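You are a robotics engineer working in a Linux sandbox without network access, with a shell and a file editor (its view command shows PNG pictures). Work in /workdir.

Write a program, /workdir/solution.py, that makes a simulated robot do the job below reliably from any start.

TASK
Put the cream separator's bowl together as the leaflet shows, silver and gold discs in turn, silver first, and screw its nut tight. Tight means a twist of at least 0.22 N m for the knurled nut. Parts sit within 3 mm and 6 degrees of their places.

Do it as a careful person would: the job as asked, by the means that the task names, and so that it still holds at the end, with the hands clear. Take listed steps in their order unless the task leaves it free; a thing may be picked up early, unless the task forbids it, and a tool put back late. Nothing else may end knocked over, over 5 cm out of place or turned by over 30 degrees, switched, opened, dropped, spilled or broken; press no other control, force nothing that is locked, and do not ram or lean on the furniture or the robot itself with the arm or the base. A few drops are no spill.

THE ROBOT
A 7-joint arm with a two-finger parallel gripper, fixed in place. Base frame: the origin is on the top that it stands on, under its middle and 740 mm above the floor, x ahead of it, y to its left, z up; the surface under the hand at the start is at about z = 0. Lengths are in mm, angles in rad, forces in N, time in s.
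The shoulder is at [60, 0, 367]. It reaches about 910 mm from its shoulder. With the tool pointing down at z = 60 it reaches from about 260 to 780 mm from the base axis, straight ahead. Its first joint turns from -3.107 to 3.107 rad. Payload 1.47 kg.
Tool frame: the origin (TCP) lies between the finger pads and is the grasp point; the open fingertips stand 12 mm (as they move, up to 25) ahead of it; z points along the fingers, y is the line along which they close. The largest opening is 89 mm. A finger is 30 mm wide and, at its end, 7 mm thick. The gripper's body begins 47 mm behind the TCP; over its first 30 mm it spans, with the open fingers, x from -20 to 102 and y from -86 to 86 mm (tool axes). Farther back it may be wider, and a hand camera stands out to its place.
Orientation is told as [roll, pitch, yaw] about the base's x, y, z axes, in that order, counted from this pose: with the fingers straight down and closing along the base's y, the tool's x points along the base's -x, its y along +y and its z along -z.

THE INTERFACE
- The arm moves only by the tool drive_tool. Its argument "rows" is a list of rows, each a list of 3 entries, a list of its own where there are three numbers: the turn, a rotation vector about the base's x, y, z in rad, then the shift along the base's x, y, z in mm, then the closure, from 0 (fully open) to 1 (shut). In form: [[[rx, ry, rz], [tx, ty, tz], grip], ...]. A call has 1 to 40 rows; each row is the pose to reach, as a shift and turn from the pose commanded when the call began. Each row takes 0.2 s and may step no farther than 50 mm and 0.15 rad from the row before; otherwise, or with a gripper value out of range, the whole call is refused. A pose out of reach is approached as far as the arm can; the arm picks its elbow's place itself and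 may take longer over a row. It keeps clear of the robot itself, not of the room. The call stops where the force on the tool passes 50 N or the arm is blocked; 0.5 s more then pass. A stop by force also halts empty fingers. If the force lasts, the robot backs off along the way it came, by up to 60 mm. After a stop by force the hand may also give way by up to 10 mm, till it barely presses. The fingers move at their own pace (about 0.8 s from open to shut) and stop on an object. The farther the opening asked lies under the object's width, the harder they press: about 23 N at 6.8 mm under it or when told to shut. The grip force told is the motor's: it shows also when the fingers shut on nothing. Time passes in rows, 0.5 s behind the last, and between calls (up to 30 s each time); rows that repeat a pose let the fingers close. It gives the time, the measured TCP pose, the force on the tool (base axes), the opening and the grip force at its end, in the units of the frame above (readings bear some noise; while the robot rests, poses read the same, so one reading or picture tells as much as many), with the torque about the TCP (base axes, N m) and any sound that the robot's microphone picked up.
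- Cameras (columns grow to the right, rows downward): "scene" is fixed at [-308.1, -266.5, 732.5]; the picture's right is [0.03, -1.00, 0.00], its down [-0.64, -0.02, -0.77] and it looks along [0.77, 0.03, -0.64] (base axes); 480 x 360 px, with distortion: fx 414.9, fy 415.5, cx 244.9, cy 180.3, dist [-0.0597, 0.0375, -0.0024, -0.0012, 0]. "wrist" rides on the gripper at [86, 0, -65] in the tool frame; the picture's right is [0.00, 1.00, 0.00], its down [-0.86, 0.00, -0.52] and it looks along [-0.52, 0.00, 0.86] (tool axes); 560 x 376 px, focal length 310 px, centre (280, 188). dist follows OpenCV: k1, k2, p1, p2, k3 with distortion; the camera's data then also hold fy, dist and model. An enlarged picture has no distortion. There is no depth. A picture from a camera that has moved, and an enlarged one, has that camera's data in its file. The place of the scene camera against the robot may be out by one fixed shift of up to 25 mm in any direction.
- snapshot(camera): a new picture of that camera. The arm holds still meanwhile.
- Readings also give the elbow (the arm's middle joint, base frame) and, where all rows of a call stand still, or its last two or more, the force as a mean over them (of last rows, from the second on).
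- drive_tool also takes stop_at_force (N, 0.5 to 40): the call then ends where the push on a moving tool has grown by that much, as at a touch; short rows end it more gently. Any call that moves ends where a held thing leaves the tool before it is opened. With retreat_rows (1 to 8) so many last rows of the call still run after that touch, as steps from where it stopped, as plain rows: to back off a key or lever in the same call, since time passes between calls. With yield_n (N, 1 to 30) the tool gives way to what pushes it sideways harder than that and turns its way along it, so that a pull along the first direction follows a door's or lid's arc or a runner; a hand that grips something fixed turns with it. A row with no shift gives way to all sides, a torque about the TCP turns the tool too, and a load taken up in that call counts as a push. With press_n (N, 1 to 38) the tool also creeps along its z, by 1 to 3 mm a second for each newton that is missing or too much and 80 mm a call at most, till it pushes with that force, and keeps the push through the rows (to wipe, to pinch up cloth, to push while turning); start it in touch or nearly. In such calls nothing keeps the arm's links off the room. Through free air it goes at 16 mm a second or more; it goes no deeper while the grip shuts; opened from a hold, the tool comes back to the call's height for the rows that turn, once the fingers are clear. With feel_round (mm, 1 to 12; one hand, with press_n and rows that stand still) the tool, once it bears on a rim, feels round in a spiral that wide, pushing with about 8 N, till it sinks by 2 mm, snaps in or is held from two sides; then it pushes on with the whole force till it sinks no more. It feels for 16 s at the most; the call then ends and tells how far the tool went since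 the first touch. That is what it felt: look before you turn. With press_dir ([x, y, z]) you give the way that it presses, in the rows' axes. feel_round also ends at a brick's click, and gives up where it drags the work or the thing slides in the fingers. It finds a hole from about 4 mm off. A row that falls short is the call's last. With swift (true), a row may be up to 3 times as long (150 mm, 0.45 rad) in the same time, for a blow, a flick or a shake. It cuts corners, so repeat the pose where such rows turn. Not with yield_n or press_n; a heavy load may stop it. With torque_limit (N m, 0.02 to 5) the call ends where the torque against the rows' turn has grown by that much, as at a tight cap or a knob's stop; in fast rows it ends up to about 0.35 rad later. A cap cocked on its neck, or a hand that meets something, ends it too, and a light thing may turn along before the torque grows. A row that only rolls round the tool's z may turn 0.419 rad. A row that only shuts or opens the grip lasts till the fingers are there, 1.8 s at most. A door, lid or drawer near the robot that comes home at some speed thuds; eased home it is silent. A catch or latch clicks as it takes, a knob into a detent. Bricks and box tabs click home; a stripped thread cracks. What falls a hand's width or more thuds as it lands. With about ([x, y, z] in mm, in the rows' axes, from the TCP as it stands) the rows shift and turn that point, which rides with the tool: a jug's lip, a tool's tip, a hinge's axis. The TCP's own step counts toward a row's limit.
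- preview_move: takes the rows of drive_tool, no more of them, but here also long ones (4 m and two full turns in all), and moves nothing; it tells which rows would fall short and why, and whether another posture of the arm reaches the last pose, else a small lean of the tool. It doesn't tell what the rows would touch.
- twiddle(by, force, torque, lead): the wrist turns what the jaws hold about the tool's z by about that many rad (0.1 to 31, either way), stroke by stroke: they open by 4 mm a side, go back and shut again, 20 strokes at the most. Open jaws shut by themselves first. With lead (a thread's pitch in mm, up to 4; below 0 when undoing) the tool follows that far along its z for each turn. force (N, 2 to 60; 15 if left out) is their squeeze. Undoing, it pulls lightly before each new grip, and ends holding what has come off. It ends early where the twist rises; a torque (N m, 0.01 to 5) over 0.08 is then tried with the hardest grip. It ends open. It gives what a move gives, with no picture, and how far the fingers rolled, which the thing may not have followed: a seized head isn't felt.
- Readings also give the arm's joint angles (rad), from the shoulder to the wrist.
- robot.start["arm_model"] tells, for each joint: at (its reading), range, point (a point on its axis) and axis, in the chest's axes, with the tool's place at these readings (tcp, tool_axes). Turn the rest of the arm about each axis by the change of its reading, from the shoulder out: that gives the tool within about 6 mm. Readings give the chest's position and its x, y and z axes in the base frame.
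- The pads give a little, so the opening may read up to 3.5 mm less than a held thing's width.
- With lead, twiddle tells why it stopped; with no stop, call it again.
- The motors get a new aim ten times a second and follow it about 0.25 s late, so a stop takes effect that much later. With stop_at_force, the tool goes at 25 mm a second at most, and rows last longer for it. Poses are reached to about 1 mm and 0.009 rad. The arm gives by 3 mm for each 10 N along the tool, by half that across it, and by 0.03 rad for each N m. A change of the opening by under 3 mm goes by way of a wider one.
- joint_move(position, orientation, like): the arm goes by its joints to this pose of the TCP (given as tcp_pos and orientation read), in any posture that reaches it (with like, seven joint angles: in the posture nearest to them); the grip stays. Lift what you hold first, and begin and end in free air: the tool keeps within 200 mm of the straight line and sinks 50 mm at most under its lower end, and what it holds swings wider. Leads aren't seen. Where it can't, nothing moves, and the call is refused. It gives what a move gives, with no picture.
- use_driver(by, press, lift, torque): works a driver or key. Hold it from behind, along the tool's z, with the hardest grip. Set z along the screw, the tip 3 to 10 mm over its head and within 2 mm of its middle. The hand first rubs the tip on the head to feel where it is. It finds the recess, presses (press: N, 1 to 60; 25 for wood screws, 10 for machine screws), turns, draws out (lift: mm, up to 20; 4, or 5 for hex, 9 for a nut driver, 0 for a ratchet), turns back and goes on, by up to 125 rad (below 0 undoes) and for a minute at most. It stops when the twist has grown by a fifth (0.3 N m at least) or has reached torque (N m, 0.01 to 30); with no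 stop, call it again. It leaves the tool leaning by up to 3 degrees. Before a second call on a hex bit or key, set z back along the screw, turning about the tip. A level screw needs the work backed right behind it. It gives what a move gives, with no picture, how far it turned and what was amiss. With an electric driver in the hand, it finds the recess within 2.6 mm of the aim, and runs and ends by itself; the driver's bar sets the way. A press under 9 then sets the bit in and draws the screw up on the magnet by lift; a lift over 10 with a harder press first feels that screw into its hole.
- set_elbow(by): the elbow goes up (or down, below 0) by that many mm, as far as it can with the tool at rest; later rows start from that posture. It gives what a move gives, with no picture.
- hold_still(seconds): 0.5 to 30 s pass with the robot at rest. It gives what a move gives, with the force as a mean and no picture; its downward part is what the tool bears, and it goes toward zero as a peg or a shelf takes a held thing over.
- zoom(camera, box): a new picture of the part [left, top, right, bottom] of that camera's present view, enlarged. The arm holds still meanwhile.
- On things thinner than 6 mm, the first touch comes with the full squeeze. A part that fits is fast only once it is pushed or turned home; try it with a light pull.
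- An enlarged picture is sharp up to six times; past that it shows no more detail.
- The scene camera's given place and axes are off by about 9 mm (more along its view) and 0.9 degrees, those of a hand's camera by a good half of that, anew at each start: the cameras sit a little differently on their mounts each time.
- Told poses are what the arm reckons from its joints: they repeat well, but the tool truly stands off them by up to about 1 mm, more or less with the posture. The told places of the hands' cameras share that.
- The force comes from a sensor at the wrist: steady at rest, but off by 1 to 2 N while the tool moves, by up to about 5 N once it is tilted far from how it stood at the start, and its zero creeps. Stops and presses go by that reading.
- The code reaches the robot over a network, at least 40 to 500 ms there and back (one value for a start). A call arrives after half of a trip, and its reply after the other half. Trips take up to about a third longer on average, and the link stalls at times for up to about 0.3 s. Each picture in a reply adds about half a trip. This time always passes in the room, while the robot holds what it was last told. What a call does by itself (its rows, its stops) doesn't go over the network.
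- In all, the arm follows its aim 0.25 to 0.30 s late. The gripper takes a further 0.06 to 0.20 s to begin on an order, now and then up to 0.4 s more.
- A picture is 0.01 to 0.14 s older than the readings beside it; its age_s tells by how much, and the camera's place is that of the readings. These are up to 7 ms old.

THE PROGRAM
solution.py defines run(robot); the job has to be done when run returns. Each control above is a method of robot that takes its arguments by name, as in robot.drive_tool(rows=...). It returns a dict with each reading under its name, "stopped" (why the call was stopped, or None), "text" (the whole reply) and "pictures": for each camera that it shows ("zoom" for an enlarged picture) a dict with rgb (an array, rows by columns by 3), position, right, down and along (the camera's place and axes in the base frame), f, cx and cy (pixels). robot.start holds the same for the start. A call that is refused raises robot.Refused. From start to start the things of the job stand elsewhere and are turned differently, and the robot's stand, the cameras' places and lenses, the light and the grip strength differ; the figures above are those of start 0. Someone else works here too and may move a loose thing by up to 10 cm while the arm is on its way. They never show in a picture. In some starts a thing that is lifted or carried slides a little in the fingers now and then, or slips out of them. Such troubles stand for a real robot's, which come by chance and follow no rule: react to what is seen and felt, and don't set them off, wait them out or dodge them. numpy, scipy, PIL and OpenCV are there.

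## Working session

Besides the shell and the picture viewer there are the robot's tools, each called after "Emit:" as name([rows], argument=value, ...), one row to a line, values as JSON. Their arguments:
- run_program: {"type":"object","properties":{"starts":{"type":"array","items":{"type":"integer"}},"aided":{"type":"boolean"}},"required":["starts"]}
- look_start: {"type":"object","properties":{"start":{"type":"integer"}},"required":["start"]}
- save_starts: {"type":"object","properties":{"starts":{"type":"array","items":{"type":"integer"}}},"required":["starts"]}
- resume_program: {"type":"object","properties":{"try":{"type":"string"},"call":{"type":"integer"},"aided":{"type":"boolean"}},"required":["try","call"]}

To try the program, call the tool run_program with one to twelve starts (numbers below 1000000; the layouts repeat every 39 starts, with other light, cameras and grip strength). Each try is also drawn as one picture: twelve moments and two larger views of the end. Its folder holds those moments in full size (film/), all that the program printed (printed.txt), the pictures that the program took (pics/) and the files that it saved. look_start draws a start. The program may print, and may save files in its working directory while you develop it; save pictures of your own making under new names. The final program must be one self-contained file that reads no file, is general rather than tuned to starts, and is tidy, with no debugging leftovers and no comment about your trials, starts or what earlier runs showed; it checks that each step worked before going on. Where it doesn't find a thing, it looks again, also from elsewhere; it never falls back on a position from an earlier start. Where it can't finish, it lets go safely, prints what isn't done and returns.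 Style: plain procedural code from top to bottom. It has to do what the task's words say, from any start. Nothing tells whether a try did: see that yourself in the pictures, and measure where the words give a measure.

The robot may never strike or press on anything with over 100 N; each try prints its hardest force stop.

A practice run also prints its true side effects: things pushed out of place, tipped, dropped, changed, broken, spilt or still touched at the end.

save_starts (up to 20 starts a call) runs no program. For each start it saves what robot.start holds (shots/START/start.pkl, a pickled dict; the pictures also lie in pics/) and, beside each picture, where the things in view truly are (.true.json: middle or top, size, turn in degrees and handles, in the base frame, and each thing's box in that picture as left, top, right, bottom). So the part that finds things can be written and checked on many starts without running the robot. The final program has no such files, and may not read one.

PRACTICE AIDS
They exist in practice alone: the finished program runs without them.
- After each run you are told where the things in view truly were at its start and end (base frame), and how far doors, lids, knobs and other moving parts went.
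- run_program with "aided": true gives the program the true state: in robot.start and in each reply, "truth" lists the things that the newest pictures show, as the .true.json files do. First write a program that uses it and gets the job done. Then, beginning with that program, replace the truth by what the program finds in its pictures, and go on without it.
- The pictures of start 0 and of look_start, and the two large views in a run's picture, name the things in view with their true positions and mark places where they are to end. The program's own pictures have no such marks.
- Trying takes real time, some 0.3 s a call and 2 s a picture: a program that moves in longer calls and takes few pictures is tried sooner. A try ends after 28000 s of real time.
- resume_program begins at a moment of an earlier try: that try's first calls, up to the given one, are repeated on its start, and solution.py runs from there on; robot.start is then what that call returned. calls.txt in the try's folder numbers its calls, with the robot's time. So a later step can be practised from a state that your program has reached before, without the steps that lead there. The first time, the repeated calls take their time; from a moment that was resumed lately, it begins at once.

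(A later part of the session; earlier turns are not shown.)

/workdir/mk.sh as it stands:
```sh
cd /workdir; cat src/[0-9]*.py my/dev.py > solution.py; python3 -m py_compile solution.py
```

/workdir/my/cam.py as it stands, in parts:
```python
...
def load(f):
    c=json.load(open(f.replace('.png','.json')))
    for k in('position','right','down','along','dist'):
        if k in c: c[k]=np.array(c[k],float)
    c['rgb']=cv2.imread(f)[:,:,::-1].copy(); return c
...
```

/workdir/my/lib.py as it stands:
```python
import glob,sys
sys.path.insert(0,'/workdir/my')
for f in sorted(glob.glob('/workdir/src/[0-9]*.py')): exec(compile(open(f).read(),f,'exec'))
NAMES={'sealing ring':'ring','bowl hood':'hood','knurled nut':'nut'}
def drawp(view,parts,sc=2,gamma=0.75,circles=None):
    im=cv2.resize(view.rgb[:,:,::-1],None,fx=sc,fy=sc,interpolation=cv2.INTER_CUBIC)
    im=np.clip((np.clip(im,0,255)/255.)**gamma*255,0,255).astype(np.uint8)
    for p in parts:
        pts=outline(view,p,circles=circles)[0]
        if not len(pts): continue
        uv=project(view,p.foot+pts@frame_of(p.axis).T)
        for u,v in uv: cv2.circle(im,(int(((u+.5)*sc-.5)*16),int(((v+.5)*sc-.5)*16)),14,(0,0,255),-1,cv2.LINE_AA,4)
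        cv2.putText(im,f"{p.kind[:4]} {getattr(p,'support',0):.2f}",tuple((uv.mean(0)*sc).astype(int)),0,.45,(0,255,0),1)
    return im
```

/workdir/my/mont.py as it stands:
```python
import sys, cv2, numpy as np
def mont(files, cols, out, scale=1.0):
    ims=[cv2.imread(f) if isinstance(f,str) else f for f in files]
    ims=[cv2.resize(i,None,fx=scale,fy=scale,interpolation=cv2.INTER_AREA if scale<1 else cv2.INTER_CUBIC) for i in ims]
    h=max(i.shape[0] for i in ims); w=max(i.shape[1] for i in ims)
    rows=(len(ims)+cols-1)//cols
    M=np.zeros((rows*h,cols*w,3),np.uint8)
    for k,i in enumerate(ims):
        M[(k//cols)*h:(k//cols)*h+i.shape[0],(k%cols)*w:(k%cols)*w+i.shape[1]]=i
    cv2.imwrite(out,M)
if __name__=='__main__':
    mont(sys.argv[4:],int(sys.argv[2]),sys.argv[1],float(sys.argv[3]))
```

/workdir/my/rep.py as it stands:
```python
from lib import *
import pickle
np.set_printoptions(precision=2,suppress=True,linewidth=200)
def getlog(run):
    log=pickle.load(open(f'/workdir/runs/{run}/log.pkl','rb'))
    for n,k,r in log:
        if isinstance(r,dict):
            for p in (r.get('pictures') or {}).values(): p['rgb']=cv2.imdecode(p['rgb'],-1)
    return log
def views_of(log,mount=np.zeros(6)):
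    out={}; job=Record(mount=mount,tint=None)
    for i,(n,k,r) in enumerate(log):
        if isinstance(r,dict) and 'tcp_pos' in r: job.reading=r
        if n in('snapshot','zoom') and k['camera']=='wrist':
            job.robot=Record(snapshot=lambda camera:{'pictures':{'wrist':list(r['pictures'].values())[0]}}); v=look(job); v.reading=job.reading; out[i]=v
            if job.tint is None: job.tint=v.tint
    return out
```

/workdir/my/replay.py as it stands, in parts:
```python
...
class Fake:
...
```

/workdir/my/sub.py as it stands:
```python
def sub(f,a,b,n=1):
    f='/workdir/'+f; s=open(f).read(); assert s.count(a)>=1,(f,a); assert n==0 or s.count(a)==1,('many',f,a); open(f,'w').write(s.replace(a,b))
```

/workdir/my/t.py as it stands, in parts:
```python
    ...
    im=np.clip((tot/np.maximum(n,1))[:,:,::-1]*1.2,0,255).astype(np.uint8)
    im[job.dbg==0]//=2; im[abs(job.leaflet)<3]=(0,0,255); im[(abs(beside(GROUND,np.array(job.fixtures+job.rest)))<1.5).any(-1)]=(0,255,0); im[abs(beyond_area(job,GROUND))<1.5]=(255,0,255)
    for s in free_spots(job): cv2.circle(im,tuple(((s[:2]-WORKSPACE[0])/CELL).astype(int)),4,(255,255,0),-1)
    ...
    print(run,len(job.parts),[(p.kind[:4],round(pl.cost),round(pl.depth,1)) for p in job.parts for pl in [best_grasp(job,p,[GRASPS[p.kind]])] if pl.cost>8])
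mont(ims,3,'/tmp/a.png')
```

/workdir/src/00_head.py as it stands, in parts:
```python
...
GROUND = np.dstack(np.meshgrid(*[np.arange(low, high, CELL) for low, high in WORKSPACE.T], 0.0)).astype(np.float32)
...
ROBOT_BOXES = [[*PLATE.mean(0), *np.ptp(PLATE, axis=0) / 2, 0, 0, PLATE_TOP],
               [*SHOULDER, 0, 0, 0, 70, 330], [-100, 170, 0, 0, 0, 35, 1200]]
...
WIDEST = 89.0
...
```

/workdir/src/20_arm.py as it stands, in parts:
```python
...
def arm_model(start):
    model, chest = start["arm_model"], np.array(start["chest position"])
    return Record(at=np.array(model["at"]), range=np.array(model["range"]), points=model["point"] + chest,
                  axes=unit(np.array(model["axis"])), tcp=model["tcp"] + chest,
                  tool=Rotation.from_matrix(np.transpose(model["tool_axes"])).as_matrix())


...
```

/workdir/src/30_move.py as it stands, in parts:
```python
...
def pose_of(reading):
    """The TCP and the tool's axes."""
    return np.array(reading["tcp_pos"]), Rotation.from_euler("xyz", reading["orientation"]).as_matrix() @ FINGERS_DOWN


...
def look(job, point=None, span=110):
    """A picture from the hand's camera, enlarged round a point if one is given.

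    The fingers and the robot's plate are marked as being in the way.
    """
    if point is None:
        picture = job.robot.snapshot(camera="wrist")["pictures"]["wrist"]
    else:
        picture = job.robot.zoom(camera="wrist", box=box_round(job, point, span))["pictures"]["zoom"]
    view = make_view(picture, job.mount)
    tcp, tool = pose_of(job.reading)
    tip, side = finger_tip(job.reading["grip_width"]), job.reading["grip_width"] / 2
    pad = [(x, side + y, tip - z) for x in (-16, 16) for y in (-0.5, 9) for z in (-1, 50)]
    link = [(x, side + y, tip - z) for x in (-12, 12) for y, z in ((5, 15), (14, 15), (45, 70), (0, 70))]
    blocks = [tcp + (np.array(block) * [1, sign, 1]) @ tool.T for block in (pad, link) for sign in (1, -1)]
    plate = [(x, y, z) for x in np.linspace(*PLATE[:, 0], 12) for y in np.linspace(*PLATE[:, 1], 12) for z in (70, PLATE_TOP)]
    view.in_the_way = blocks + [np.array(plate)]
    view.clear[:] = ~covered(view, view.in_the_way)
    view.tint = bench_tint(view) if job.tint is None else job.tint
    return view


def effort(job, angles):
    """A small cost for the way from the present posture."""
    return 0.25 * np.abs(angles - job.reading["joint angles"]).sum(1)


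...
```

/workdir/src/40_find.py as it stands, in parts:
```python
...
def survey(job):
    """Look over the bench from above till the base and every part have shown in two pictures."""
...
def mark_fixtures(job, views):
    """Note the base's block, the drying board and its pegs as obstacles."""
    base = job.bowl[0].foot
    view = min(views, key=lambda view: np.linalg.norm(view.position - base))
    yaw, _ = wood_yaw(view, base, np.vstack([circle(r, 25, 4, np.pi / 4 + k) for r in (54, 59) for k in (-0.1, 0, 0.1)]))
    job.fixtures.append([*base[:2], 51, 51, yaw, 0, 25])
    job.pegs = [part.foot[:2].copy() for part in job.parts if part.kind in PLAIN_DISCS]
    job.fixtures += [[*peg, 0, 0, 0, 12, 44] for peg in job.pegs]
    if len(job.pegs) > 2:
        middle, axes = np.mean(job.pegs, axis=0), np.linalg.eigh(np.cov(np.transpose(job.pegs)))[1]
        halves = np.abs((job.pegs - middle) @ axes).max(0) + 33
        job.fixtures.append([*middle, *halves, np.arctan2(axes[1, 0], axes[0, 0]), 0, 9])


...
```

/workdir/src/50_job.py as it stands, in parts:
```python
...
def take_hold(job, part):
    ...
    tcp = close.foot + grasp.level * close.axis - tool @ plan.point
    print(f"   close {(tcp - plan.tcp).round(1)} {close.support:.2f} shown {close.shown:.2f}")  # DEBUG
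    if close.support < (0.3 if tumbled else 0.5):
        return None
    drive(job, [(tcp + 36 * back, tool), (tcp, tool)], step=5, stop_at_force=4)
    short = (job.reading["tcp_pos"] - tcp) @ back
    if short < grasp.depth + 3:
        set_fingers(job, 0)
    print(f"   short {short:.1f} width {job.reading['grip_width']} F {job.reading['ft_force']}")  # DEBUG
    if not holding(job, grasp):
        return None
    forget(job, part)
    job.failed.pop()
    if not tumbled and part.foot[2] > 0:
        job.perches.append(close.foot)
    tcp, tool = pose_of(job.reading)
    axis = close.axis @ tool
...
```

View /workdir/runs/013_start9/film.png

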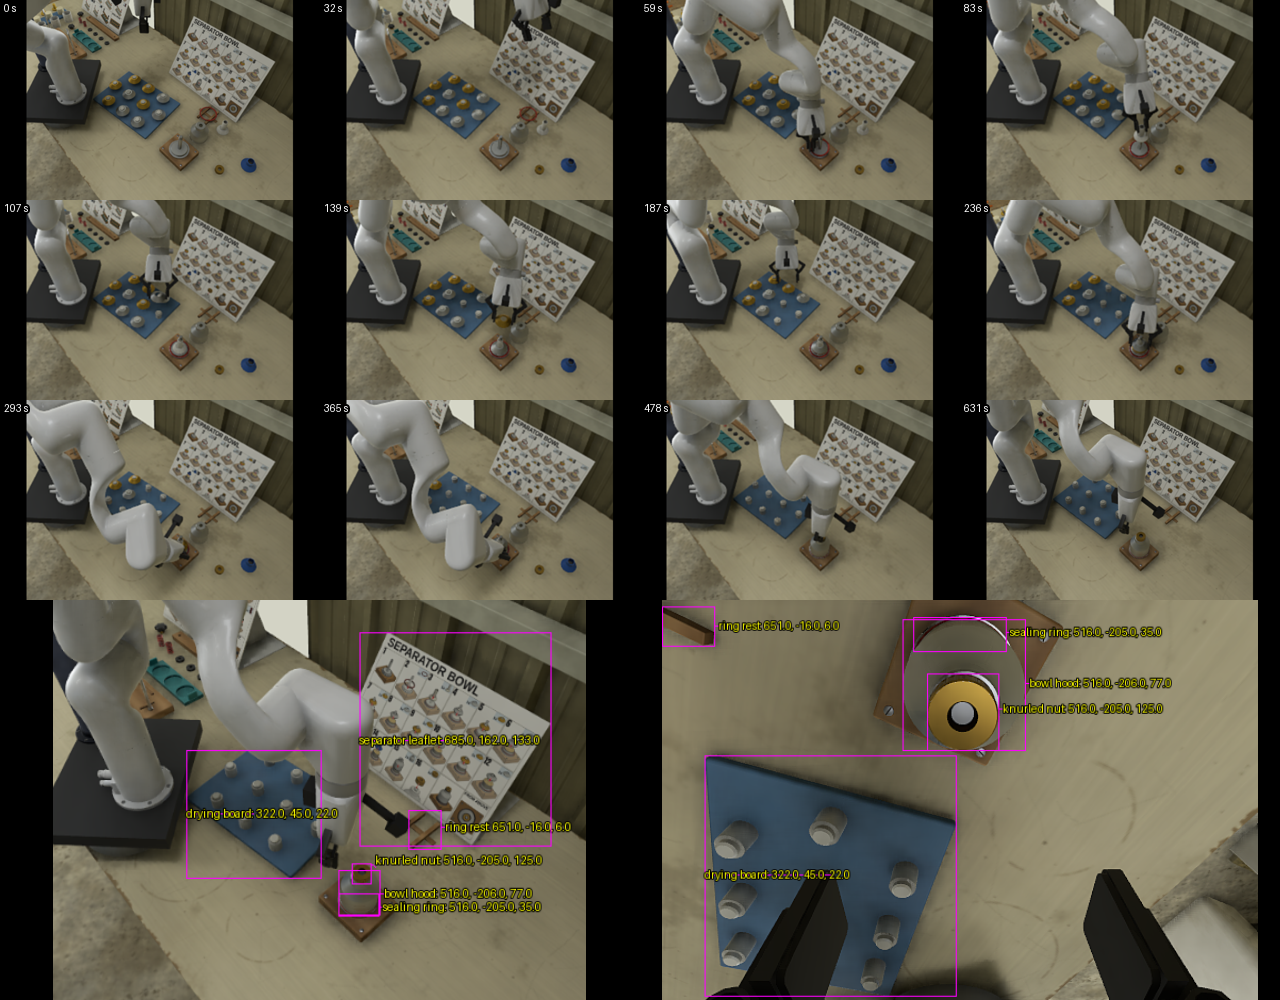

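```bash
cd /workdir/my; python3 - <<'E'
from sub import sub
sub('src/40_find.py','< 0.09)','< 0.075)')
sub('my/t.py','im[job.dbg==0]//=2; ','')
E
sh ../mk.sh; cat > sumr.py <<'E'
"""Compact summary of tries: only the unusual lines."""
import sys,glob,re
import numpy as np
def nums(s): return [float(x) for x in re.findall(r'-?\d+\.?\d*(?:e-?\d+)?',s)]
for d in sorted(glob.glob(f'/workdir/runs/{sys.argv[1]}*')):
    try: L=open(d+'/out.txt').read().splitlines()
    except Exception as e: print(d,e); continue
    print('==',d.split('/')[-1],L[0][:100]); last=''; lp=None; seats=[]
    for i,l in enumerate(L[1:],1):
        b=l.split('] ',1)[-1].strip(); n=nums(b); odd=True
        if b.startswith('pick'): last=l; odd=nums(b.split('cost')[1])[0]>14
        elif b.startswith('close'): odd=max(map(abs,n[:3]))>2 or n[3]<.6
        elif b.startswith('short'): odd=abs(n[0])>2.5
        elif b.startswith('held'): odd=max(map(abs,n[:3]))>3.5 or max(map(abs,n[3:6]))>.09 or n[6]<.58
        elif b.startswith('spindle'): odd=max(map(abs,n[:2]))>2.2 or n[3]<.45
        elif b.startswith('reached'): odd=(n[0]>n[1]+4) and not L[i+1].split('] ',1)[-1].strip().startswith('reached')
        elif b.startswith('seat'): odd=abs(n[2]-1)>4 or max(map(abs,n[3:5]))>.07 or n[5]<.55
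        elif b.startswith(('nut on','pull')): odd='stopped' not in b
        elif b.startswith('twiddle'): odd='None' not in b
        elif b.startswith('The bowl'): odd=False; print('   OK')
        if odd:
            if last and last is not lp and not b.startswith(('pick','twiddle')): print('  ',last[:62]); 
            lp=last; print('  ',l[:170])
E
```

```text
(no output)
```

Emit:
run_program(starts=[15,24,34,36,4,6,8,10])

```text
start 15: the program ran to its end; ended at 709 s after 348 calls; force stops 0; side effects: none; picture: runs/014_start15/film.png
truly, at the start (base frame, mm): silver disc middle [169.0, 695.0, 32.0], turned -80.0 degrees; gold disc middle [77.0, 725.0, 32.0], turned -80.0 degrees; silver disc middle [93.0, 636.0, 32.0], turned -80.0 degrees; gold disc middle [245.0, 754.0, 32.0], turned -80.0 degrees; silver disc middle [276.0, 577.0, 32.0], turned -80.0 degrees; gold disc middle [153.0, 784.0, 32.0], turned -80.0 degrees; silver disc middle [109.0, 548.0, 32.0], turned -80.0 degrees; gold disc middle [184.0, 607.0, 32.0], turned -80.0 degrees; silver disc middle [200.0, 518.0, 32.0], turned -80.0 degrees; gold disc middle [260.0, 666.0, 32.0], turned -80.0 degrees; sealing ring middle [445.0, 380.0, 14.0], turned -90.0 degrees; distributor middle [328.0, 185.0, 31.0], turned -109.0 degrees; necked disc middle [334.0, 326.0, 17.0], turned 74.0 degrees; bowl hood middle [279.0, 45.0, 41.0], turned -29.0 degrees; knurled nut middle [225.0, 154.0, 7.0], turned 55.0 degrees; drying board middle [177.0, 651.0, 22.0], turned -80.0 degrees
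truly, at the end (base frame, mm): sealing ring middle [220.0, 340.0, 35.0], turned -38.0 degrees; bowl hood middle [220.0, 340.0, 77.0], turned -15.0 degrees; knurled nut middle [220.0, 340.0, 125.0], turned 102.0 degrees; ring rest middle [444.0, 380.0, 6.0], turned -90.0 degrees; drying board middle [177.0, 651.0, 22.0], turned -80.0 degrees; separator leaflet middle [604.0, 463.0, 133.0], turned -91.0 degrees
[346] The bowl is together and its nut is tight.

start 24: the program ran to its end; ended at 643 s after 324 calls; force stops 1, the hardest at 50 N; side effects: none; picture: runs/014_start24/film.png
truly, at the start (base frame, mm): silver disc middle [540.0, 413.0, 32.0], turned -130.0 degrees; gold disc middle [504.0, 503.0, 32.0], turned -130.0 degrees; silver disc middle [446.0, 434.0, 32.0], turned -130.0 degrees; gold disc middle [634.0, 393.0, 32.0], turned -130.0 degrees; silver disc middle [518.0, 255.0, 32.0], turned -130.0 degrees; gold disc middle [598.0, 482.0, 32.0], turned -130.0 degrees; silver disc middle [388.0, 365.0, 32.0], turned -130.0 degrees; gold disc middle [482.0, 344.0, 32.0], turned -130.0 degrees; silver disc middle [424.0, 276.0, 32.0], turned -130.0 degrees; gold disc middle [576.0, 324.0, 32.0], turned -130.0 degrees; sealing ring middle [502.0, 44.0, 14.0], turned -135.0 degrees; distributor middle [237.0, 20.0, 31.0], turned -5.0 degrees; necked disc middle [295.0, -137.0, 17.0], turned -129.0 degrees; bowl hood middle [412.0, 99.0, 41.0], turned -138.0 degrees; knurled nut middle [759.0, 249.0, 7.0], turned -137.0 degrees; drying board middle [511.0, 379.0, 22.0], turned -130.0 degrees
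truly, at the end (base frame, mm): sealing ring middle [326.0, 156.0, 35.0], turned -79.0 degrees; bowl hood middle [325.0, 156.0, 77.0], turned -115.0 degrees; knurled nut middle [325.0, 156.0, 125.0], turned 100.0 degrees; ring rest middle [503.0, 44.0, 6.0], turned -135.0 degrees; drying board middle [511.0, 379.0, 22.0], turned -130.0 degrees
[322] The bowl is together and its nut is tight.

start 34: the program ran to its end; ended at 728 s after 324 calls; force stops 0; side effects: none; picture: runs/014_start34/film.png
truly, at the start (base frame, mm): silver disc middle [518.0, 440.0, 32.0], turned -113.0 degrees; gold disc middle [457.0, 515.0, 32.0], turned -113.0 degrees; silver disc middle [422.0, 432.0, 32.0], turned -113.0 degrees; gold disc middle [614.0, 449.0, 32.0], turned -113.0 degrees; silver disc middle [544.0, 283.0, 32.0], turned -113.0 degrees; gold disc middle [553.0, 523.0, 32.0], turned -113.0 degrees; silver disc middle [387.0, 349.0, 32.0], turned -113.0 degrees; gold disc middle [483.0, 357.0, 32.0], turned -113.0 degrees; silver disc middle [448.0, 275.0, 32.0], turned -113.0 degrees; gold disc middle [579.0, 366.0, 32.0], turned -113.0 degrees; sealing ring middle [525.0, 47.0, 14.0], turned -131.0 degrees; distributor middle [196.0, 154.0, 31.0], turned -126.0 degrees; necked disc middle [284.0, -28.0, 17.0], turned -133.0 degrees; bowl hood middle [396.0, 81.0, 41.0], turned -30.0 degrees; knurled nut middle [743.0, 265.0, 7.0], turned 130.0 degrees; drying board middle [501.0, 399.0, 22.0], turned -113.0 degrees
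truly, at the end (base frame, mm): sealing ring middle [326.0, 155.0, 35.0], turned -78.0 degrees; bowl hood middle [325.0, 156.0, 77.0], turned -3.0 degrees; knurled nut middle [325.0, 156.0, 125.0], turned -113.0 degrees; ring rest middle [525.0, 47.0, 6.0], turned -131.0 degrees; drying board middle [501.0, 399.0, 22.0], turned -113.0 degrees; separator leaflet middle [692.0, -13.0, 133.0], turned -135.0 degrees
[322] The bowl is together and its nut is tight.

start 36: the program ran to its end; ended at 752 s after 352 calls; force stops 0; side effects: none; picture: runs/014_start36/film.png
truly, at the start (base frame, mm): silver disc middle [603.0, 382.0, 32.0], turned -128.0 degrees; gold disc middle [564.0, 470.0, 32.0], turned -128.0 degrees; silver disc middle [508.0, 400.0, 32.0], turned -128.0 degrees; gold disc middle [697.0, 365.0, 32.0], turned -128.0 degrees; silver disc middle [586.0, 224.0, 32.0], turned -128.0 degrees; gold disc middle [658.0, 453.0, 32.0], turned -128.0 degrees; silver disc middle [452.0, 329.0, 32.0], turned -128.0 degrees; gold disc middle [547.0, 312.0, 32.0], turned -128.0 degrees; silver disc middle [491.0, 241.0, 32.0], turned -128.0 degrees; gold disc middle [642.0, 294.0, 32.0], turned -128.0 degrees; sealing ring middle [584.0, -38.0, 14.0], turned -131.0 degrees; distributor middle [485.0, -192.0, 31.0], turned 81.0 degrees; necked disc middle [283.0, 15.0, 17.0], turned -163.0 degrees; bowl hood middle [487.0, 23.0, 41.0], turned -31.0 degrees; knurled nut middle [764.0, 200.0, 7.0], turned 164.0 degrees; drying board middle [575.0, 347.0, 22.0], turned -128.0 degrees
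truly, at the end (base frame, mm): sealing ring middle [397.0, 85.0, 35.0], turned -102.0 degrees; bowl hood middle [396.0, 85.0, 77.0], turned -14.0 degrees; knurled nut middle [396.0, 85.0, 125.0], turned 104.0 degrees; ring rest middle [584.0, -38.0, 6.0], turned -131.0 degrees; drying board middle [575.0, 347.0, 22.0], turned -128.0 degrees
[350] The bowl is together and its nut is tight.

start 4: the program ran to its end; ended at 639 s after 303 calls; force stops 0; side effects: none; picture: runs/014_start4/film.png
truly, at the start (base frame, mm): silver disc middle [565.0, 336.0, 32.0], turned -125.0 degrees; gold disc middle [520.0, 421.0, 32.0], turned -125.0 degrees; silver disc middle [469.0, 347.0, 32.0], turned -125.0 degrees; gold disc middle [660.0, 325.0, 32.0], turned -125.0 degrees; silver disc middle [558.0, 177.0, 32.0], turned -125.0 degrees; gold disc middle [616.0, 410.0, 32.0], turned -125.0 degrees; silver disc middle [418.0, 273.0, 32.0], turned -125.0 degrees; gold disc middle [514.0, 262.0, 32.0], turned -125.0 degrees; silver disc middle [462.0, 188.0, 32.0], turned -125.0 degrees; gold disc middle [609.0, 251.0, 32.0], turned -125.0 degrees; sealing ring middle [519.0, -37.0, 14.0], turned -137.0 degrees; distributor middle [286.0, -22.0, 31.0], turned -78.0 degrees; necked disc middle [400.0, -192.0, 17.0], turned 59.0 degrees; bowl hood middle [444.0, 44.0, 41.0], turned -157.0 degrees; knurled nut middle [629.0, 57.0, 7.0], turned -169.0 degrees; ring rest middle [519.0, -37.0, 6.0], turned -137.0 degrees
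truly, at the end (base frame, mm): sealing ring middle [325.0, 85.0, 35.0], turned -85.0 degrees; bowl hood middle [326.0, 84.0, 77.0], turned -128.0 degrees; knurled nut middle [325.0, 85.0, 125.0], turned -159.0 degrees; ring rest middle [518.0, -36.0, 6.0], turned -137.0 degrees; drying board middle [539.0, 299.0, 22.0], turned -125.0 degrees; separator leaflet middle [692.0, -84.0, 133.0], turned -135.0 degrees
[301] The bowl is together and its nut is tight.

start 6: the program ran to its end; ended at 709 s after 340 calls; force stops 0; side effects: none; picture: runs/014_start6/film.png
truly, at the start (base frame, mm): silver disc middle [415.0, 40.0, 32.0], turned -47.0 degrees; gold disc middle [323.0, 14.0, 32.0], turned -47.0 degrees; silver disc middle [385.0, -51.0, 32.0], turned -47.0 degrees; gold disc middle [446.0, 131.0, 32.0], turned -47.0 degrees; silver disc middle [570.0, 0.0, 32.0], turned -47.0 degrees; gold disc middle [354.0, 105.0, 32.0], turned -47.0 degrees; silver disc middle [446.0, -116.0, 32.0], turned -47.0 degrees; gold disc middle [477.0, -25.0, 32.0], turned -47.0 degrees; silver disc middle [539.0, -91.0, 32.0], turned -47.0 degrees; gold disc middle [508.0, 66.0, 32.0], turned -47.0 degrees; sealing ring middle [718.0, -88.0, 14.0], turned -45.0 degrees; distributor middle [772.0, -254.0, 31.0], turned -142.0 degrees; necked disc middle [712.0, -384.0, 17.0], turned 117.0 degrees; bowl hood middle [635.0, -167.0, 41.0], turned -60.0 degrees; knurled nut middle [317.0, -289.0, 7.0], turned 55.0 degrees; drying board middle [446.0, 7.0, 22.0], turned -47.0 degrees
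truly, at the end (base frame, mm): sealing ring middle [587.0, -276.0, 35.0], turned -74.0 degrees; bowl hood middle [587.0, -275.0, 77.0], turned -71.0 degrees; knurled nut middle [587.0, -276.0, 125.0], turned 66.0 degrees; ring rest middle [717.0, -89.0, 6.0], turned -45.0 degrees; drying board middle [446.0, 7.0, 22.0], turned -47.0 degrees; separator leaflet middle [756.0, 91.0, 133.0], turned -45.0 degrees
[338] The bowl is together and its nut is tight.

start 8: the program ran to its end; ended at 681 s after 312 calls; force stops 0; side effects: none; picture: runs/014_start8/film.png
truly, at the start (base frame, mm): silver disc middle [319.0, -51.0, 32.0], turned -48.0 degrees; gold disc middle [225.0, -73.0, 32.0], turned -48.0 degrees; silver disc middle [285.0, -141.0, 32.0], turned -48.0 degrees; gold disc middle [352.0, 39.0, 32.0], turned -48.0 degrees; silver disc middle [472.0, -95.0, 32.0], turned -48.0 degrees; gold disc middle [259.0, 17.0, 32.0], turned -48.0 degrees; silver disc middle [345.0, -208.0, 32.0], turned -48.0 degrees; gold disc middle [378.0, -118.0, 32.0], turned -48.0 degrees; silver disc middle [438.0, -185.0, 32.0], turned -48.0 degrees; gold disc middle [412.0, -28.0, 32.0], turned -48.0 degrees; sealing ring middle [733.0, -114.0, 14.0], turned -52.0 degrees; distributor middle [711.0, -396.0, 31.0], turned -72.0 degrees; necked disc middle [839.0, -200.0, 17.0], turned -103.0 degrees; bowl hood middle [654.0, -194.0, 41.0], turned -154.0 degrees; knurled nut middle [584.0, -35.0, 7.0], turned -79.0 degrees; drying board middle [348.0, -84.0, 22.0], turned -48.0 degrees
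truly, at the end (base frame, mm): sealing ring middle [587.0, -276.0, 35.0], turned -91.0 degrees; bowl hood middle [588.0, -276.0, 77.0], turned -163.0 degrees; knurled nut middle [587.0, -276.0, 125.0], turned -95.0 degrees; ring rest middle [733.0, -114.0, 6.0], turned -52.0 degrees; drying board middle [348.0, -84.0, 22.0], turned -48.0 degrees; separator leaflet middle [732.0, 118.0, 133.0], turned -45.0 degrees
[310] The bowl is together and its nut is tight.

start 10: the program ran to its end; ended at 624 s after 301 calls; force stops 0; side effects: none; picture: runs/014_start10/film.png
truly, at the start (base frame, mm): silver disc middle [591.0, 294.0, 32.0], turned -129.0 degrees; gold disc middle [553.0, 382.0, 32.0], turned -129.0 degrees; silver disc middle [497.0, 311.0, 32.0], turned -129.0 degrees; gold disc middle [686.0, 276.0, 32.0], turned -129.0 degrees; silver disc middle [573.0, 135.0, 32.0], turned -129.0 degrees; gold disc middle [647.0, 364.0, 32.0], turned -129.0 degrees; silver disc middle [441.0, 241.0, 32.0], turned -129.0 degrees; gold disc middle [535.0, 223.0, 32.0], turned -129.0 degrees; silver disc middle [479.0, 153.0, 32.0], turned -129.0 degrees; gold disc middle [630.0, 205.0, 32.0], turned -129.0 degrees; sealing ring middle [513.0, -46.0, 14.0], turned -135.0 degrees; distributor middle [428.0, -101.0, 31.0], turned -138.0 degrees; necked disc middle [310.0, -205.0, 17.0], turned -110.0 degrees; bowl hood middle [431.0, 36.0, 41.0], turned -156.0 degrees; knurled nut middle [343.0, -43.0, 7.0], turned 2.0 degrees
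truly, at the end (base frame, mm): sealing ring middle [325.0, 85.0, 35.0], turned -86.0 degrees; bowl hood middle [325.0, 85.0, 77.0], turned -153.0 degrees; knurled nut middle [325.0, 85.0, 125.0], turned 147.0 degrees; ring rest middle [512.0, -45.0, 6.0], turned -135.0 degrees; drying board middle [563.0, 258.0, 22.0], turned -129.0 degrees; separator leaflet middle [692.0, -84.0, 133.0], turned -135.0 degrees
[299] The bowl is together and its nut is tight.
```

```bash
cd /workdir/my; python3 sumr.py 014
```

```text
== 014_start10 [10] mount [-2.6  3.5 -4.8  1.3 11.6  4.3] base [324.5  85.6  -0. ] 15 21.1
   [13]    doubtful distributor [ 428. -102.    0.] 0.47
   [13] pick ring at [511.5 -45.3  12. ] cost 8.5 depth 0.0 grasp
   [16]    close [ 0.7 -0.1  0. ] 0.52 shown 0.72
   [110] pick gold disc at [629.2 205.7  24.2] cost 4.0 depth 0.0
   [112]    close [-0.3  0.2  0. ] 0.59 shown 1.00
   [262] pick hood at [430.1  34.2   0. ] cost 1.5 depth 0.0 gras
   [264]    close [ 0.3  2.5 -0. ] 0.83 shown 0.54
   [296]    twiddle 7.278 [324.9, 84.9, 144.0] the twist at the wrist rose to the torque asked for
   OK
== 014_start15 [18] mount [ 9.1  1.1 -4.3 -0.7  1.5  1.2] base [219.2 338.3   0. ] 15 40.6
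   [41] pick distributor at [326.  184.7  -0. ] cost 2.3 depth 0.
   [47] LEFT distributor [326. 184. 142.] 0.0 None
   [55]    examine distributor [326. 184.  32.] (array([340.7, 153.5,  33.4]), array([-0., -0.,  1.]), 0.71)
   [61]    examine distributor [341. 154.  33.] (array([340.4, 153.2,  33.3]), array([-0.  , -0.01,  1.  ]), 0.81)
   [272] pick necked disc at [333.6 324.   -0. ] cost 1.5 depth 0
   [278] LEFT necked disc [334. 324.  25.] 0.0 stopped in row 2: the held thing left the tool; the commanded pose is now the measured one
   [287]    examine necked disc [334. 324.  27.] (array([333. , 324. ,  19.6]), array([-0.,  0.,  1.]), 0.85)
   [343]    twiddle 7.802 [219.8, 339.5, 144.3] the twist at the wrist rose to the torque asked for
   OK
== 014_start24 [12] mount [-1.6  1.3  3.7 -2.8 -7.1  2.2] base [325.4 156.9  -0. ] 15 25.9
   [15] pick ring at [502.3  45.3  12. ] cost 7.9 depth 0.0 grasp
   [18]    close [1.1 0.7 0. ] 0.57 shown 0.74
   [243] pick necked disc at [ 297.1 -136.5   -0. ] cost 3.0 dept
   [251]    held moved [ 1.4 -0.5  0.4] tilt [-0.051  0.034 -0.036] 0.57
   [262] pick hood at [411.6  99.5   0. ] cost 1.5 depth 0.0 gras
   [264]    close [ 0.7  0.5 -0. ] 0.55 shown 0.54
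   [280] pick nut at [757.6 250.8   0. ] cost 7.4 depth 0.0 grasp
   [289] set down at [ 410. -270.    0.] cost 1.4 z [ 0.2   0.   -0.98] axis [-0.05 -0.03  1.  ]
   [291]    lowest -0.3 w 34.0 stopped in row 13: the force on the tool changed
   [291] LEFT nut [ 410. -270.    1.] 34.0 stopped in row 13: the force on the tool changed by as much as was asked; the commanded pose now lies on the row's line, as far al
   [300]    examine nut [ 410. -270.   24.] (array([ 409.7, -270.2,   10.5]), array([-0.01, -0.01, -1.  ]), 0.99)
   [303] pick nut at [ 409.7 -268.7    0. ] cost 1.4 depth 0.0 gr
   [312]    spindle [-0.4  0.6  0. ] 0.29
   [319]    twiddle 7.889 [325.6, 156.4, 144.3] the twist at the wrist rose to the torque asked for
   OK
== 014_start34 [12] mount [-0.8  1.  -2.8 -8.6  0.2 -5.4] base [324.7 156.3  -0. ] 15 27.6
   [15] pick ring at [523.7  48.2  12. ] cost 7.8 depth 0.0 grasp
   [24]    held moved [-0.6 -0.  -0.4] tilt [-0.013 -0.099 -0.003] 0.64
   [53] pick silver disc at [447.9 275.   24.2] cost 4.0 depth 0.
   [68]    seat [ 0.2 -0.9  5.1] tilt [-0.01  -0.001] 0.80
   [280] pick nut at [742.  266.7   0. ] cost 6.3 depth 0.0 grasp
   [289] set down at [710. 300.   0.] cost 0.0 z [ 0.2   0.   -0.98] axis [-0.01 -0.02  1.  ]
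   [291]    lowest 1.4 w 33.6 stopped in row 13: the force on the tool changed 
   [291] LEFT nut [711. 300.   2.] 33.6 stopped in row 13: the force on the tool changed by as much as was asked; the commanded pose now lies on the row's line, as far along
   [300]    examine nut [711. 300.  24.] (array([710.7, 300.8,  10.1]), array([-0.01, -0.  , -1.  ]), 0.97)
   [303] pick nut at [710.  300.5   0. ] cost 4.1 depth 0.0 grasp
   [305]    close [-1.  -0.9  0. ] 0.59 shown 1.00
   [319]    twiddle 7.47 [325.8, 155.0, 143.3] the twist at the wrist rose to the torque asked for
   OK
== 014_start36 [20] mount [-5.8  3.1 -5.9  6.4  6.2 -9.9] base [395.7  86.4   0. ] 15 49.4
   [43] pick distributor at [ 485.1 -190.8   -0. ] cost 1.5 depth
   [45]    close [ 1.4  0.3 -0. ] 0.06 shown 1.00
   [54]    examine distributor [ 485. -191.   32.] (array([ 440.8, -147.2,   32.4]), array([ 0.19, -0.16,  0.97]), 0.44)
   [60]    examine distributor [ 441. -147.   32.] (array([ 435.2, -142.9,   32.1]), array([-0., -0.,  1.]), 0.8)
   [308] pick nut at [763.4 201.8   0. ] cost 6.1 depth 0.0 grasp
   [317] set down at [ 410. -330.    0.] cost 1.3 z [ 0.2  -0.   -0.98] axis [-0.06 -0.01  1.  ]
   [319]    lowest -0.1 w 33.6 stopped in row 13: the force on the tool changed
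   [319] LEFT nut [ 411. -330.    1.] 33.6 stopped in row 13: the force on the tool changed by as much as was asked; the commanded pose now lies on the row's line, as far al
   [328]    examine nut [ 410. -330.   24.] (array([ 411.3, -329.1,    8.6]), array([-0.,  0., -1.]), 0.95)
   [331] pick nut at [ 411.3 -329.    -0. ] cost 0.9 depth 0.0 gr
   [340]    spindle [ 0. -1. -0.] 0.39
   [347]    twiddle 7.61 [396.0, 85.4, 144.2] the twist at the wrist rose to the torque asked for
   OK
== 014_start4 [14] mount [ 1.4  1.9 -3.2 -0.9 -0.3 -4.6] base [323.7  84.5  -0. ] 15 32.9
   [298]    twiddle 8.587 [325.1, 84.6, 145.1] the twist at the wrist rose to the torque asked for
   OK
== 014_start6 [22] mount [ 2.3  1.6  2.4 -1.9  6.8  2.2] base [ 585.6 -275.1   -0. ] 13 48.9
   [176] pick silver disc at [383.6 -50.2  24.2] cost 5.0 depth 0
   [199]    examine gold disc [ 599. -215.   24.] None
   [207]    examine gold disc [447. 128.  23.] (array([445.3, 131.5,  33.8]), array([0.  , 0.01, 1.  ]), 0.78)
   [229] pick silver disc at [414.8  40.1  24.2] cost 4.6 depth 0
   [252]    examine gold disc [ 535. -314.   24.] None
   [260]    examine gold disc [355. 101.  23.] (array([352.3, 105.3,  33.4]), array([0., 0., 1.]), 0.79)
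   [335]    twiddle 7.365 [587.8, -274.9, 145.5] the twist at the wrist rose to the torque asked for
   OK
== 014_start8 [12] mount [ 0.5  2.8  4.  -6.5  5.8  6. ] base [ 587.3 -276.    -0. ] 15 29.1
   [280] pick nut at [583.8 -35.8   0. ] cost 0.1 depth 0.0 grasp
   [293]    pull [586.4, -275.4, 157.5] [0.5, 0.4, -0.9] 
   [295]    nut on [586.5, -275.8, 152.3] [-1.6, 4.8, 11.0] 32.3 
   [296]    pull [586.2, -275.6, 152.3] [3.9, 1.7, 2.0] 
   [307]    twiddle 6.789 [586.6, -275.9, 147.0] the twist at the wrist rose to the torque asked for
   OK
```

```bash
cd /workdir/my; cat > calls.py <<'E'
from rep import *
import sys
log=pickle.load(open(f'/workdir/runs/{sys.argv[1]}/log.pkl','rb'))
rng=range(int(sys.argv[2]),min(int(sys.argv[3])+1,len(log))) if len(sys.argv)>3 else [i for i,(n,k,r) in enumerate(log) if isinstance(r,str) or (r.get('stopped') and 'as much as was asked' not in r['stopped'])]
for i in rng:
    n,k,r=log[i]
    a={x:(y if x!='rows' else (len(y),np.round(y[-1][1],1).tolist(),round(y[-1][2],2))) for x,y in k.items() if x not in('like','box','orientation','position')}
    if isinstance(r,str): print(i,n,a,'REFUSED',r[:150]); continue
    print(i,n,a,*([r['time_s'],r['tcp_pos'],r['orientation'],'F',r['ft_force'],'w',r['grip_width'],(r.get('stopped') or '').replace('the force on the tool changed by as much as was asked','TOUCH').split('; the commanded')[0][:200]] if 'tcp_pos' in r else []), r.get('sound') or '')
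E
python3 calls.py 014_start24; echo; tail -22 ../runs/014_start8/out.txt | cut -c1-170; python3 calls.py 014_start8 288 308
```

```text
288 joint_move {} 442.6 [739.8, 59.4, 268.3] [0.003, 0.218, 2.23] F [-1.5, 2.1, -0.6] w 34.0 the force on the tool passed its limit at 50 N (the readings are from after the stop) 
319 twiddle {'by': 12, 'lead': 1.5, 'torque': 0.35, 'force': 15} 637.0 [325.6, 156.4, 144.3] [0.018, 0.011, 2.965] F [-0.1, 0.3, 0.1] w 49.2 the twist at the wrist rose to the torque asked for 

[270]    held moved [1.3 0.3 1.4] tilt [-0.025 -0.006 -0.018] 0.94
[271]    spindle [-0.2  0.5 -0. ] 1.00
[274]    reached 36.4 of 35.5 F [0.0, 0.7, 1.4] w 37.1 
[277]    seat [ 1.3  1.3 -2.3] tilt [-0.01  -0.018] 0.94
[280] pick nut at [583.8 -35.8   0. ] cost 0.1 depth 0.0 grasp (9, 0, 5.5, 0.0) z [ 0.  0. -1.]
[282]    close [ 0.1 -0.2  0. ] 0.67 shown 1.00
[284]    short -0.2 width 32.3 F [0.8, 0.6, 0.1]
[288]    held moved [ 1.2  0.1 -0.6] tilt [-0.016  0.007  0.   ] 0.75
[289]    spindle [-0.2 -0.  -0. ] 0.49
[292]    nut on [587.0, -275.6, 152.7] [1.3, 0.3, 0.5] 32.3 stopped in row 6: the force on the tool changed by as much as was asked; the commanded pose now lies on the ro
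[293]    pull [586.4, -275.4, 157.5] [0.5, 0.4, -0.9] 
[295]    nut on [586.5, -275.8, 152.3] [-1.6, 4.8, 11.0] 32.3 
[296]    pull [586.2, -275.6, 152.3] [3.9, 1.7, 2.0] 
[299]    held moved [ 1.   0.3 -1.1] tilt [ 0.004  0.001 -0.   ] 0.76
[300]    spindle [-0.5  0.2 -0. ] 0.50
[303]    nut on [586.0, -275.1, 152.6] [0.8, -0.2, 0.2] 32.3 stopped in row 6: the force on the tool changed by as much as was asked; the commanded pose now lies on the r
[304]    pull [586.0, -275.1, 152.6] [1.1, -0.3, 0.1] stopped in row 3: the force on the tool changed by as much a
[305]    twiddle 12.008 [587.1, -275.7, 150.8] None
[306]    twiddle 12.008 [586.8, -275.8, 148.3] None
[307]    twiddle 6.789 [586.6, -275.9, 147.0] the twist at the wrist rose to the torque asked for
[310]    seat [ 1.  -0.5  1.6] tilt [-0.022  0.022] 0.82
[310] The bowl is together and its nut is tight.
288 snapshot {'camera': 'wrist'} 
289 zoom {'camera': 'wrist'} 
290 drive_tool {'rows': (4, [36.1, -22.5, -8.2], 1.0)} 498.3 [586.8, -274.5, 160.8] [0.003, 0.005, 2.566] F [1.2, 0.3, -0.6] w 32.3  
291 drive_tool {'rows': (2, [-0.2, -1.0, -3.2], 1.0)} 499.5 [586.3, -275.7, 157.1] [0.003, 0.005, 2.566] F [0.8, 0.3, -0.7] w 32.3  
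292 drive_tool {'rows': (9, [0.0, 0.0, -14.0], 1.0), 'stop_at_force': 6} 501.4 [587.0, -275.6, 152.7] [0.003, 0.005, 2.566] F [1.3, 0.3, 0.5] w 32.3 stopped in row 6: TOUCH 
293 drive_tool {'rows': (7, [0.0, 0.0, 5.0], 1.0), 'stop_at_force': 5} 503.6 [586.4, -275.4, 157.5] [0.003, 0.005, 2.566] F [0.5, 0.4, -0.9] w 32.3  
294 drive_tool {'rows': (9, [0.0, 0.0, -14.0], 1.0), 'stop_at_force': 6} 505.1 [586.8, -275.5, 153.1] [0.001, 0.007, 2.566] F [0.8, 0.3, 0.0] w 32.3 stopped in row 4: TOUCH 
295 drive_tool {'rows': (10, [0, 0, 0], 1), 'press_n': 10, 'feel_round': 5} 522.5 [586.5, -275.8, 152.3] [0.002, 0.017, 2.559] F [-1.6, 4.8, 11.0] w 32.3  
296 drive_tool {'rows': (7, [0.0, 0.0, 5.0], 1.0), 'stop_at_force': 5} 524.7 [586.2, -275.6, 152.3] [0.002, 0.019, 2.559] F [3.9, 1.7, 2.0] w 32.3  
297 drive_tool {'rows': (8, [0.0, 0.0, 30.0], 1.0), 'stop_at_force': 12} 527.0 [583.8, -277.2, 179.6] [0.005, 0.014, 2.555] F [0.9, 0.4, -0.8] w 32.3  
298 drive_tool {'rows': (3, [-34.3, 25.9, -10.9], 1.0)} 528.5 [549.4, -250.8, 168.9] [0.011, -0.009, 2.573] F [1.0, 0.1, -0.8] w 32.3  
299 snapshot {'camera': 'wrist'} 
300 zoom {'camera': 'wrist'} 
301 drive_tool {'rows': (4, [36.6, -23.7, -9.3], 1.0)} 530.7 [586.5, -275.3, 160.0] [0.011, -0.009, 2.573] F [0.6, 0.2, -0.9] w 32.3  
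302 drive_tool {'rows': (2, [-0.5, 0.8, -3.4], 1.0)} 531.9 [586.0, -274.2, 156.3] [0.011, -0.009, 2.573] F [0.8, 0.2, -0.5] w 32.3  
303 drive_tool {'rows': (9, [0.0, 0.0, -14.0], 1.0), 'stop_at_force': 6} 533.9 [586.0, -275.1, 152.6] [0.009, -0.009, 2.573] F [0.8, -0.2, 0.2] w 32.3 stopped in row 6: TOUCH 
304 drive_tool {'rows': (7, [0.0, 0.0, 5.0], 1.0), 'stop_at_force': 5} 535.3 [586.0, -275.1, 152.6] [0.009, -0.009, 2.573] F [1.1, -0.3, 0.1] w 32.3 stopped in row 3: TOUCH 
305 twiddle {'by': 12, 'lead': 1.5, 'torque': 0.35, 'force': 15} 578.7 [587.1, -275.7, 150.8] [-0.005, 0.012, -0.009] F [0.8, 0.1, 0.1] w 48.6  
306 twiddle {'by': 12, 'lead': 1.5, 'torque': 0.35, 'force': 15} 630.6 [586.8, -275.8, 148.3] [0.007, 0.01, 0.562] F [0.9, 0.1, 0.3] w 48.6  
307 twiddle {'by': 12, 'lead': 1.5, 'torque': 0.35, 'force': 15} 670.2 [586.6, -275.9, 147.0] [0.011, 0.012, 0.204] F [0.8, 0.1, 0.2] w 48.6 the twist at the wrist rose to the torque asked for 
308 drive_tool {'rows': (2, [0.0, 0.0, 0.0], 0.44)} 672.0 [586.6, -275.9, 146.9] [0.011, 0.012, 0.204] F [0.8, -0.1, -0.1] w 49.9  
```

```bash
cd /workdir/my; python3 - <<'E'
from rep import *
log=pickle.load(open('/workdir/runs/014_start8/log.pkl','rb'))
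for i in (292,293,295,296,304): print(i,log[i][2]['text'][:700].replace('\n',' | '),'\n')
log=pickle.load(open('/workdir/runs/014_start24/log.pkl','rb'))
a=np.array(log[287][2]['joint angles']); b=np.array(log[288][1]['like']); c=np.array(log[288][2]['joint angles']); print(a,b,c,(c-a)/(b-a))
E
python3 calls.py 014_start24 284 291; for r in ../runs/01[34]*; do grep -A6 "pick nut" $r/out.txt | grep -v "^--" | grep "held\|spindle\|nut on" | tail -3 | cut -c1-62 | tr '\n' ' '; grep "twiddle" $r/out.txt | tail -1 | cut -c1-45; done
```

```text
292 time_s: 501.4 | tcp_pos: [587.0, -275.6, 152.7] | orientation: [0.003, 0.005, 2.566] | ft_force: [1.3, 0.3, 0.5] | moment: [0.0, 0.12, 0.0] | grip_width: 32.3 | grasp_force: 28.2 | joint angles: [-0.358, 0.627, -0.145, 1.695, 0.112, 0.824, 0.024] | elbow: [258.2, -82.1, 574.0] | joints allow a turn about the tool's z of: [3.491, -3.665] | chest position: [0.2, 0.0, 366.9] | chest axes: [[1.0, 0.0, 0.0], [0.0, 1.0, 0.0], [0.0, 0.0, 1.0]] | stopped in row 6: the force on the tool changed by as much as was asked; the commanded pose now lies on the row's line, as far along as the tool got 

293 time_s: 503.6 | tcp_pos: [586.4, -275.4, 157.5] | orientation: [0.003, 0.005, 2.566] | ft_force: [0.5, 0.4, -0.9] | moment: [-0.05, 0.06, -0.02] | grip_width: 32.3 | grasp_force: 28.3 | joint angles: [-0.356, 0.618, -0.147, 1.695, 0.108, 0.833, 0.026] | elbow: [256.0, -81.2, 576.0] | joints allow a turn about the tool's z of: [3.491, -3.665] | chest position: [0.2, 0.0, 366.9] | chest axes: [[1.0, 0.0, 0.0], [0.0, 1.0, 0.0], [0.0, 0.0, 1.0]] 

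295 time_s: 522.5 | tcp_pos: [586.5, -275.8, 152.3] | orientation: [0.002, 0.017, 2.559] | ft_force: [-1.6, 4.8, 11.0] | mean force: [1.38, 0.32, 7.12] | moment: [0.03, 0.18, -0.01] | grip_width: 32.3 | grasp_force: 27.8 | joint angles: [-0.356, 0.62, -0.147, 1.712, 0.115, 0.801, 0.03] | elbow: [256.1, -81.0, 574.9] | joints allow a turn about the tool's z of: [3.491, -3.665] | the tool went since the first touch: [-0.5, -0.2, -0.7] | chest position: [0.1, 0.0, 366.9] | chest axes: [[1.0, 0.0, 0.0002], [0.0, 1.0, -0.0001], [-0.0002, 0.0001, 1.0]] 

296 time_s: 524.7 | tcp_pos: [586.2, -275.6, 152.3] | orientation: [0.002, 0.019, 2.559] | ft_force: [3.9, 1.7, 2.0] | moment: [-0.04, 0.08, -0.02] | grip_width: 32.3 | grasp_force: 28.6 | joint angles: [-0.354, 0.618, -0.147, 1.716, 0.113, 0.799, 0.03] | elbow: [255.8, -81.0, 576.0] | joints allow a turn about the tool's z of: [3.491, -3.665] | chest position: [0.2, 0.0, 366.9] | chest axes: [[1.0, 0.0, 0.0], [0.0, 1.0, 0.0], [0.0, 0.0, 1.0]] 

304 time_s: 535.3 | tcp_pos: [586.0, -275.1, 152.6] | orientation: [0.009, -0.009, 2.573] | ft_force: [1.1, -0.3, 0.1] | moment: [0.0, 0.1, -0.02] | grip_width: 32.3 | grasp_force: 28.0 | joint angles: [-0.354, 0.634, -0.148, 1.681, 0.106, 0.845, 0.023] | elbow: [259.0, -81.9, 572.1] | joints allow a turn about the tool's z of: [3.491, -3.665] | chest position: [0.2, 0.0, 366.9] | chest axes: [[1.0, 0.0, 0.0], [0.0, 1.0, 0.0], [0.0, 0.0, 1.0]] | stopped in row 3: the force on the tool changed by as much as was asked; the commanded pose now lies on the row's line, as far along as the tool got 

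[ 0.39  0.98 -0.02  0.81 -0.11  1.19  0.68] [-0.57  0.08 -0.    2.15 -0.2   1.03  2.25] [ 0.16  0.72 -0.03  1.22 -0.2   1.11  1.13] [ 0.24  0.29 -0.47  0.3   0.96  0.52  0.29]
284 drive_tool {'rows': (2, [0.0, 0.0, 0.0], 1.0)} 435.5 [753.5, 252.6, 27.8] [0.0, 0.201, 2.88] F [0.3, -0.5, 2.0] w 34.0  
285 drive_tool {'rows': (6, [0.0, 0.0, 25.0], 1.0), 'stop_at_force': 12} 437.3 [752.9, 252.6, 51.5] [0.0, 0.201, 2.88] F [0.2, 0.4, -0.9] w 34.0  
286 drive_tool {'rows': (7, [0.6, 0.0, 118.4], 1.0)} 439.3 [753.4, 252.2, 169.8] [0.0, 0.201, 2.88] F [0.4, 0.4, -1.0] w 34.0  
287 drive_tool {'rows': (4, [0.0, 0.0, 84.8], 1.0)} 441.0 [753.6, 252.3, 254.9] [0.002, 0.197, 2.88] F [0.3, 0.1, -1.0] w 34.0  
288 joint_move {} 442.6 [739.8, 59.4, 268.3] [0.003, 0.218, 2.23] F [-1.5, 2.1, -0.6] w 34.0 the force on the tool passed its limit at 50 N (the readings are from after the stop) 
289 snapshot {'camera': 'wrist'} 
290 drive_tool {'rows': (22, [-326.2, -327.2, -195.3], 1.0)} 447.6 [414.5, -266.8, 72.9] [-0.004, 0.193, 0.441] F [0.5, 0.1, -1.1] w 34.0  
291 drive_tool {'rows': (13, [-0.9, -1.0, -47.9], 1.0), 'stop_at_force': 4} 450.9 [413.6, -268.0, 27.7] [0.0, 0.201, 0.443] F [0.6, 0.1, 0.3] w 34.0 stopped in row 13: TOUCH 
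[298]    held moved [ 2.1  0.5 -1.9] tilt [-0.017  0.01   0.   [299]    spindle [ 1.2 -0.6  0. ] 0.49 [302]    nut on [219.2, 338.4, 153.6] [-0.2, 0.0, 0.8] 32.4 st [306]    twiddle 7.034 [220.0, 340.3, 144.7] 
[292]    held moved [ 1.2  0.4 -1.6] tilt [-0.008 -0.     0.   [293]    spindle [-0.8 -0.1  0. ] 0.63 [296]    nut on [513.9, -204.5, 152.9] [0.2, 0.2, -0.2] 32.4 s [300]    twiddle 8.151 [516.1, -204.2, 146.1]
[288]    held moved [ 2.6  0.2 -1.4] tilt [-0.011 -0.007  0.   [289]    spindle [0.6 0.1 0. ] 0.58 [292]    nut on [325.9, 84.0, 153.0] [-0.3, 0.3, 0.3] 33.9 sto [296]    twiddle 7.278 [324.9, 84.9, 144.0] t
[335]    held moved [ 2.1 -0.2 -2. ] tilt [-0.014  0.013  0.   [336]    spindle [-0.2 -0.9 -0. ] 0.52 [339]    nut on [218.0, 335.5, 153.3] [-0.7, 0.5, 0.5] 33.7 st [343]    twiddle 7.802 [219.8, 339.5, 144.3] 
[311]    held moved [ 1.6 -0.4 -1.5] tilt [-0.015  0.004  0.   [312]    spindle [-0.4  0.6  0. ] 0.29 [315]    nut on [324.3, 156.5, 152.8] [-0.5, -0.1, 0.1] 32.4 s [319]    twiddle 7.889 [325.6, 156.4, 144.3] 
[311]    held moved [ 1.5  0.3 -1.4] tilt [-0.006 -0.003  0.   [312]    spindle [ 0.  -1.1 -0. ] 0.57 [315]    nut on [325.4, 153.5, 152.9] [-0.2, -0.9, 0.3] 32.4 s [319]    twiddle 7.47 [325.8, 155.0, 143.3] t
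[339]    held moved [1.  0.1 0.6] tilt [-0.012 -0.015  0.   ]  [340]    spindle [ 0. -1. -0.] 0.39 [343]    nut on [395.1, 84.6, 153.4] [-0.5, -0.3, 0.8] 33.6 st [347]    twiddle 7.61 [396.0, 85.4, 144.2] th
[290]    held moved [ 0.5  1.1 -1. ] tilt [-0.009  0.001  0.   [291]    spindle [ 1.7  0.9 -0. ] 0.60 [294]    nut on [324.8, 84.8, 153.0] [-0.6, -0.1, 0.4] 32.3 st [298]    twiddle 8.587 [325.1, 84.6, 145.1] t
[327]    held moved [ 1.   1.8 -1.7] tilt [-0.01  -0.002  0.   [328]    spindle [-0.1  0.6 -0. ] 0.59 [331]    nut on [586.8, -274.4, 153.3] [4.1, -1.3, -3.2] 32.5  [335]    twiddle 7.365 [587.8, -274.9, 145.5]
[288]    held moved [ 1.2  0.1 -0.6] tilt [-0.016  0.007  0.   [289]    spindle [-0.2 -0.  -0. ] 0.49 [292]    nut on [587.0, -275.6, 152.7] [1.3, 0.3, 0.5] 32.3 st [307]    twiddle 6.789 [586.6, -275.9, 147.0]
```

```bash
cd /workdir/my; cat > t3.py <<'E'
from replay import *
from mont import mont
import lib
log=getlog(sys.argv[1]); f=Fake(log)
job = Record(robot=f, reading=f.start, opening=WIDEST, arm=arm_model(f.start), mount=np.zeros(6),tint=None, parts=[], bowl=[], places=[], pegs=[], fixtures=list(ROBOT_BOXES), rest=[],leaflet=np.full(GROUND.shape[:2], 400, np.float32), tight=False)
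si=lib.sightings_in; ims=[]
def hook(v):
    s=si(v); im=v.rgb[:,:,::-1].astype(np.uint8).copy()
    for p in s: cv2.putText(im,f"{p.kind[:2]}{p.score:.2f}"[:6].replace('0.','.'),tuple((p.pixel+[-15,0]).astype(int)),0,.4,(0,0,255),1)
    ims.append(im); return s
lib.sightings_in=hook; lib.survey(job); print(job.tint)
mont(ims[:9],3,'/tmp/a.png')
E
python3 t3.py 014_start6
```

```text
[ 0.1  -0.35]
```

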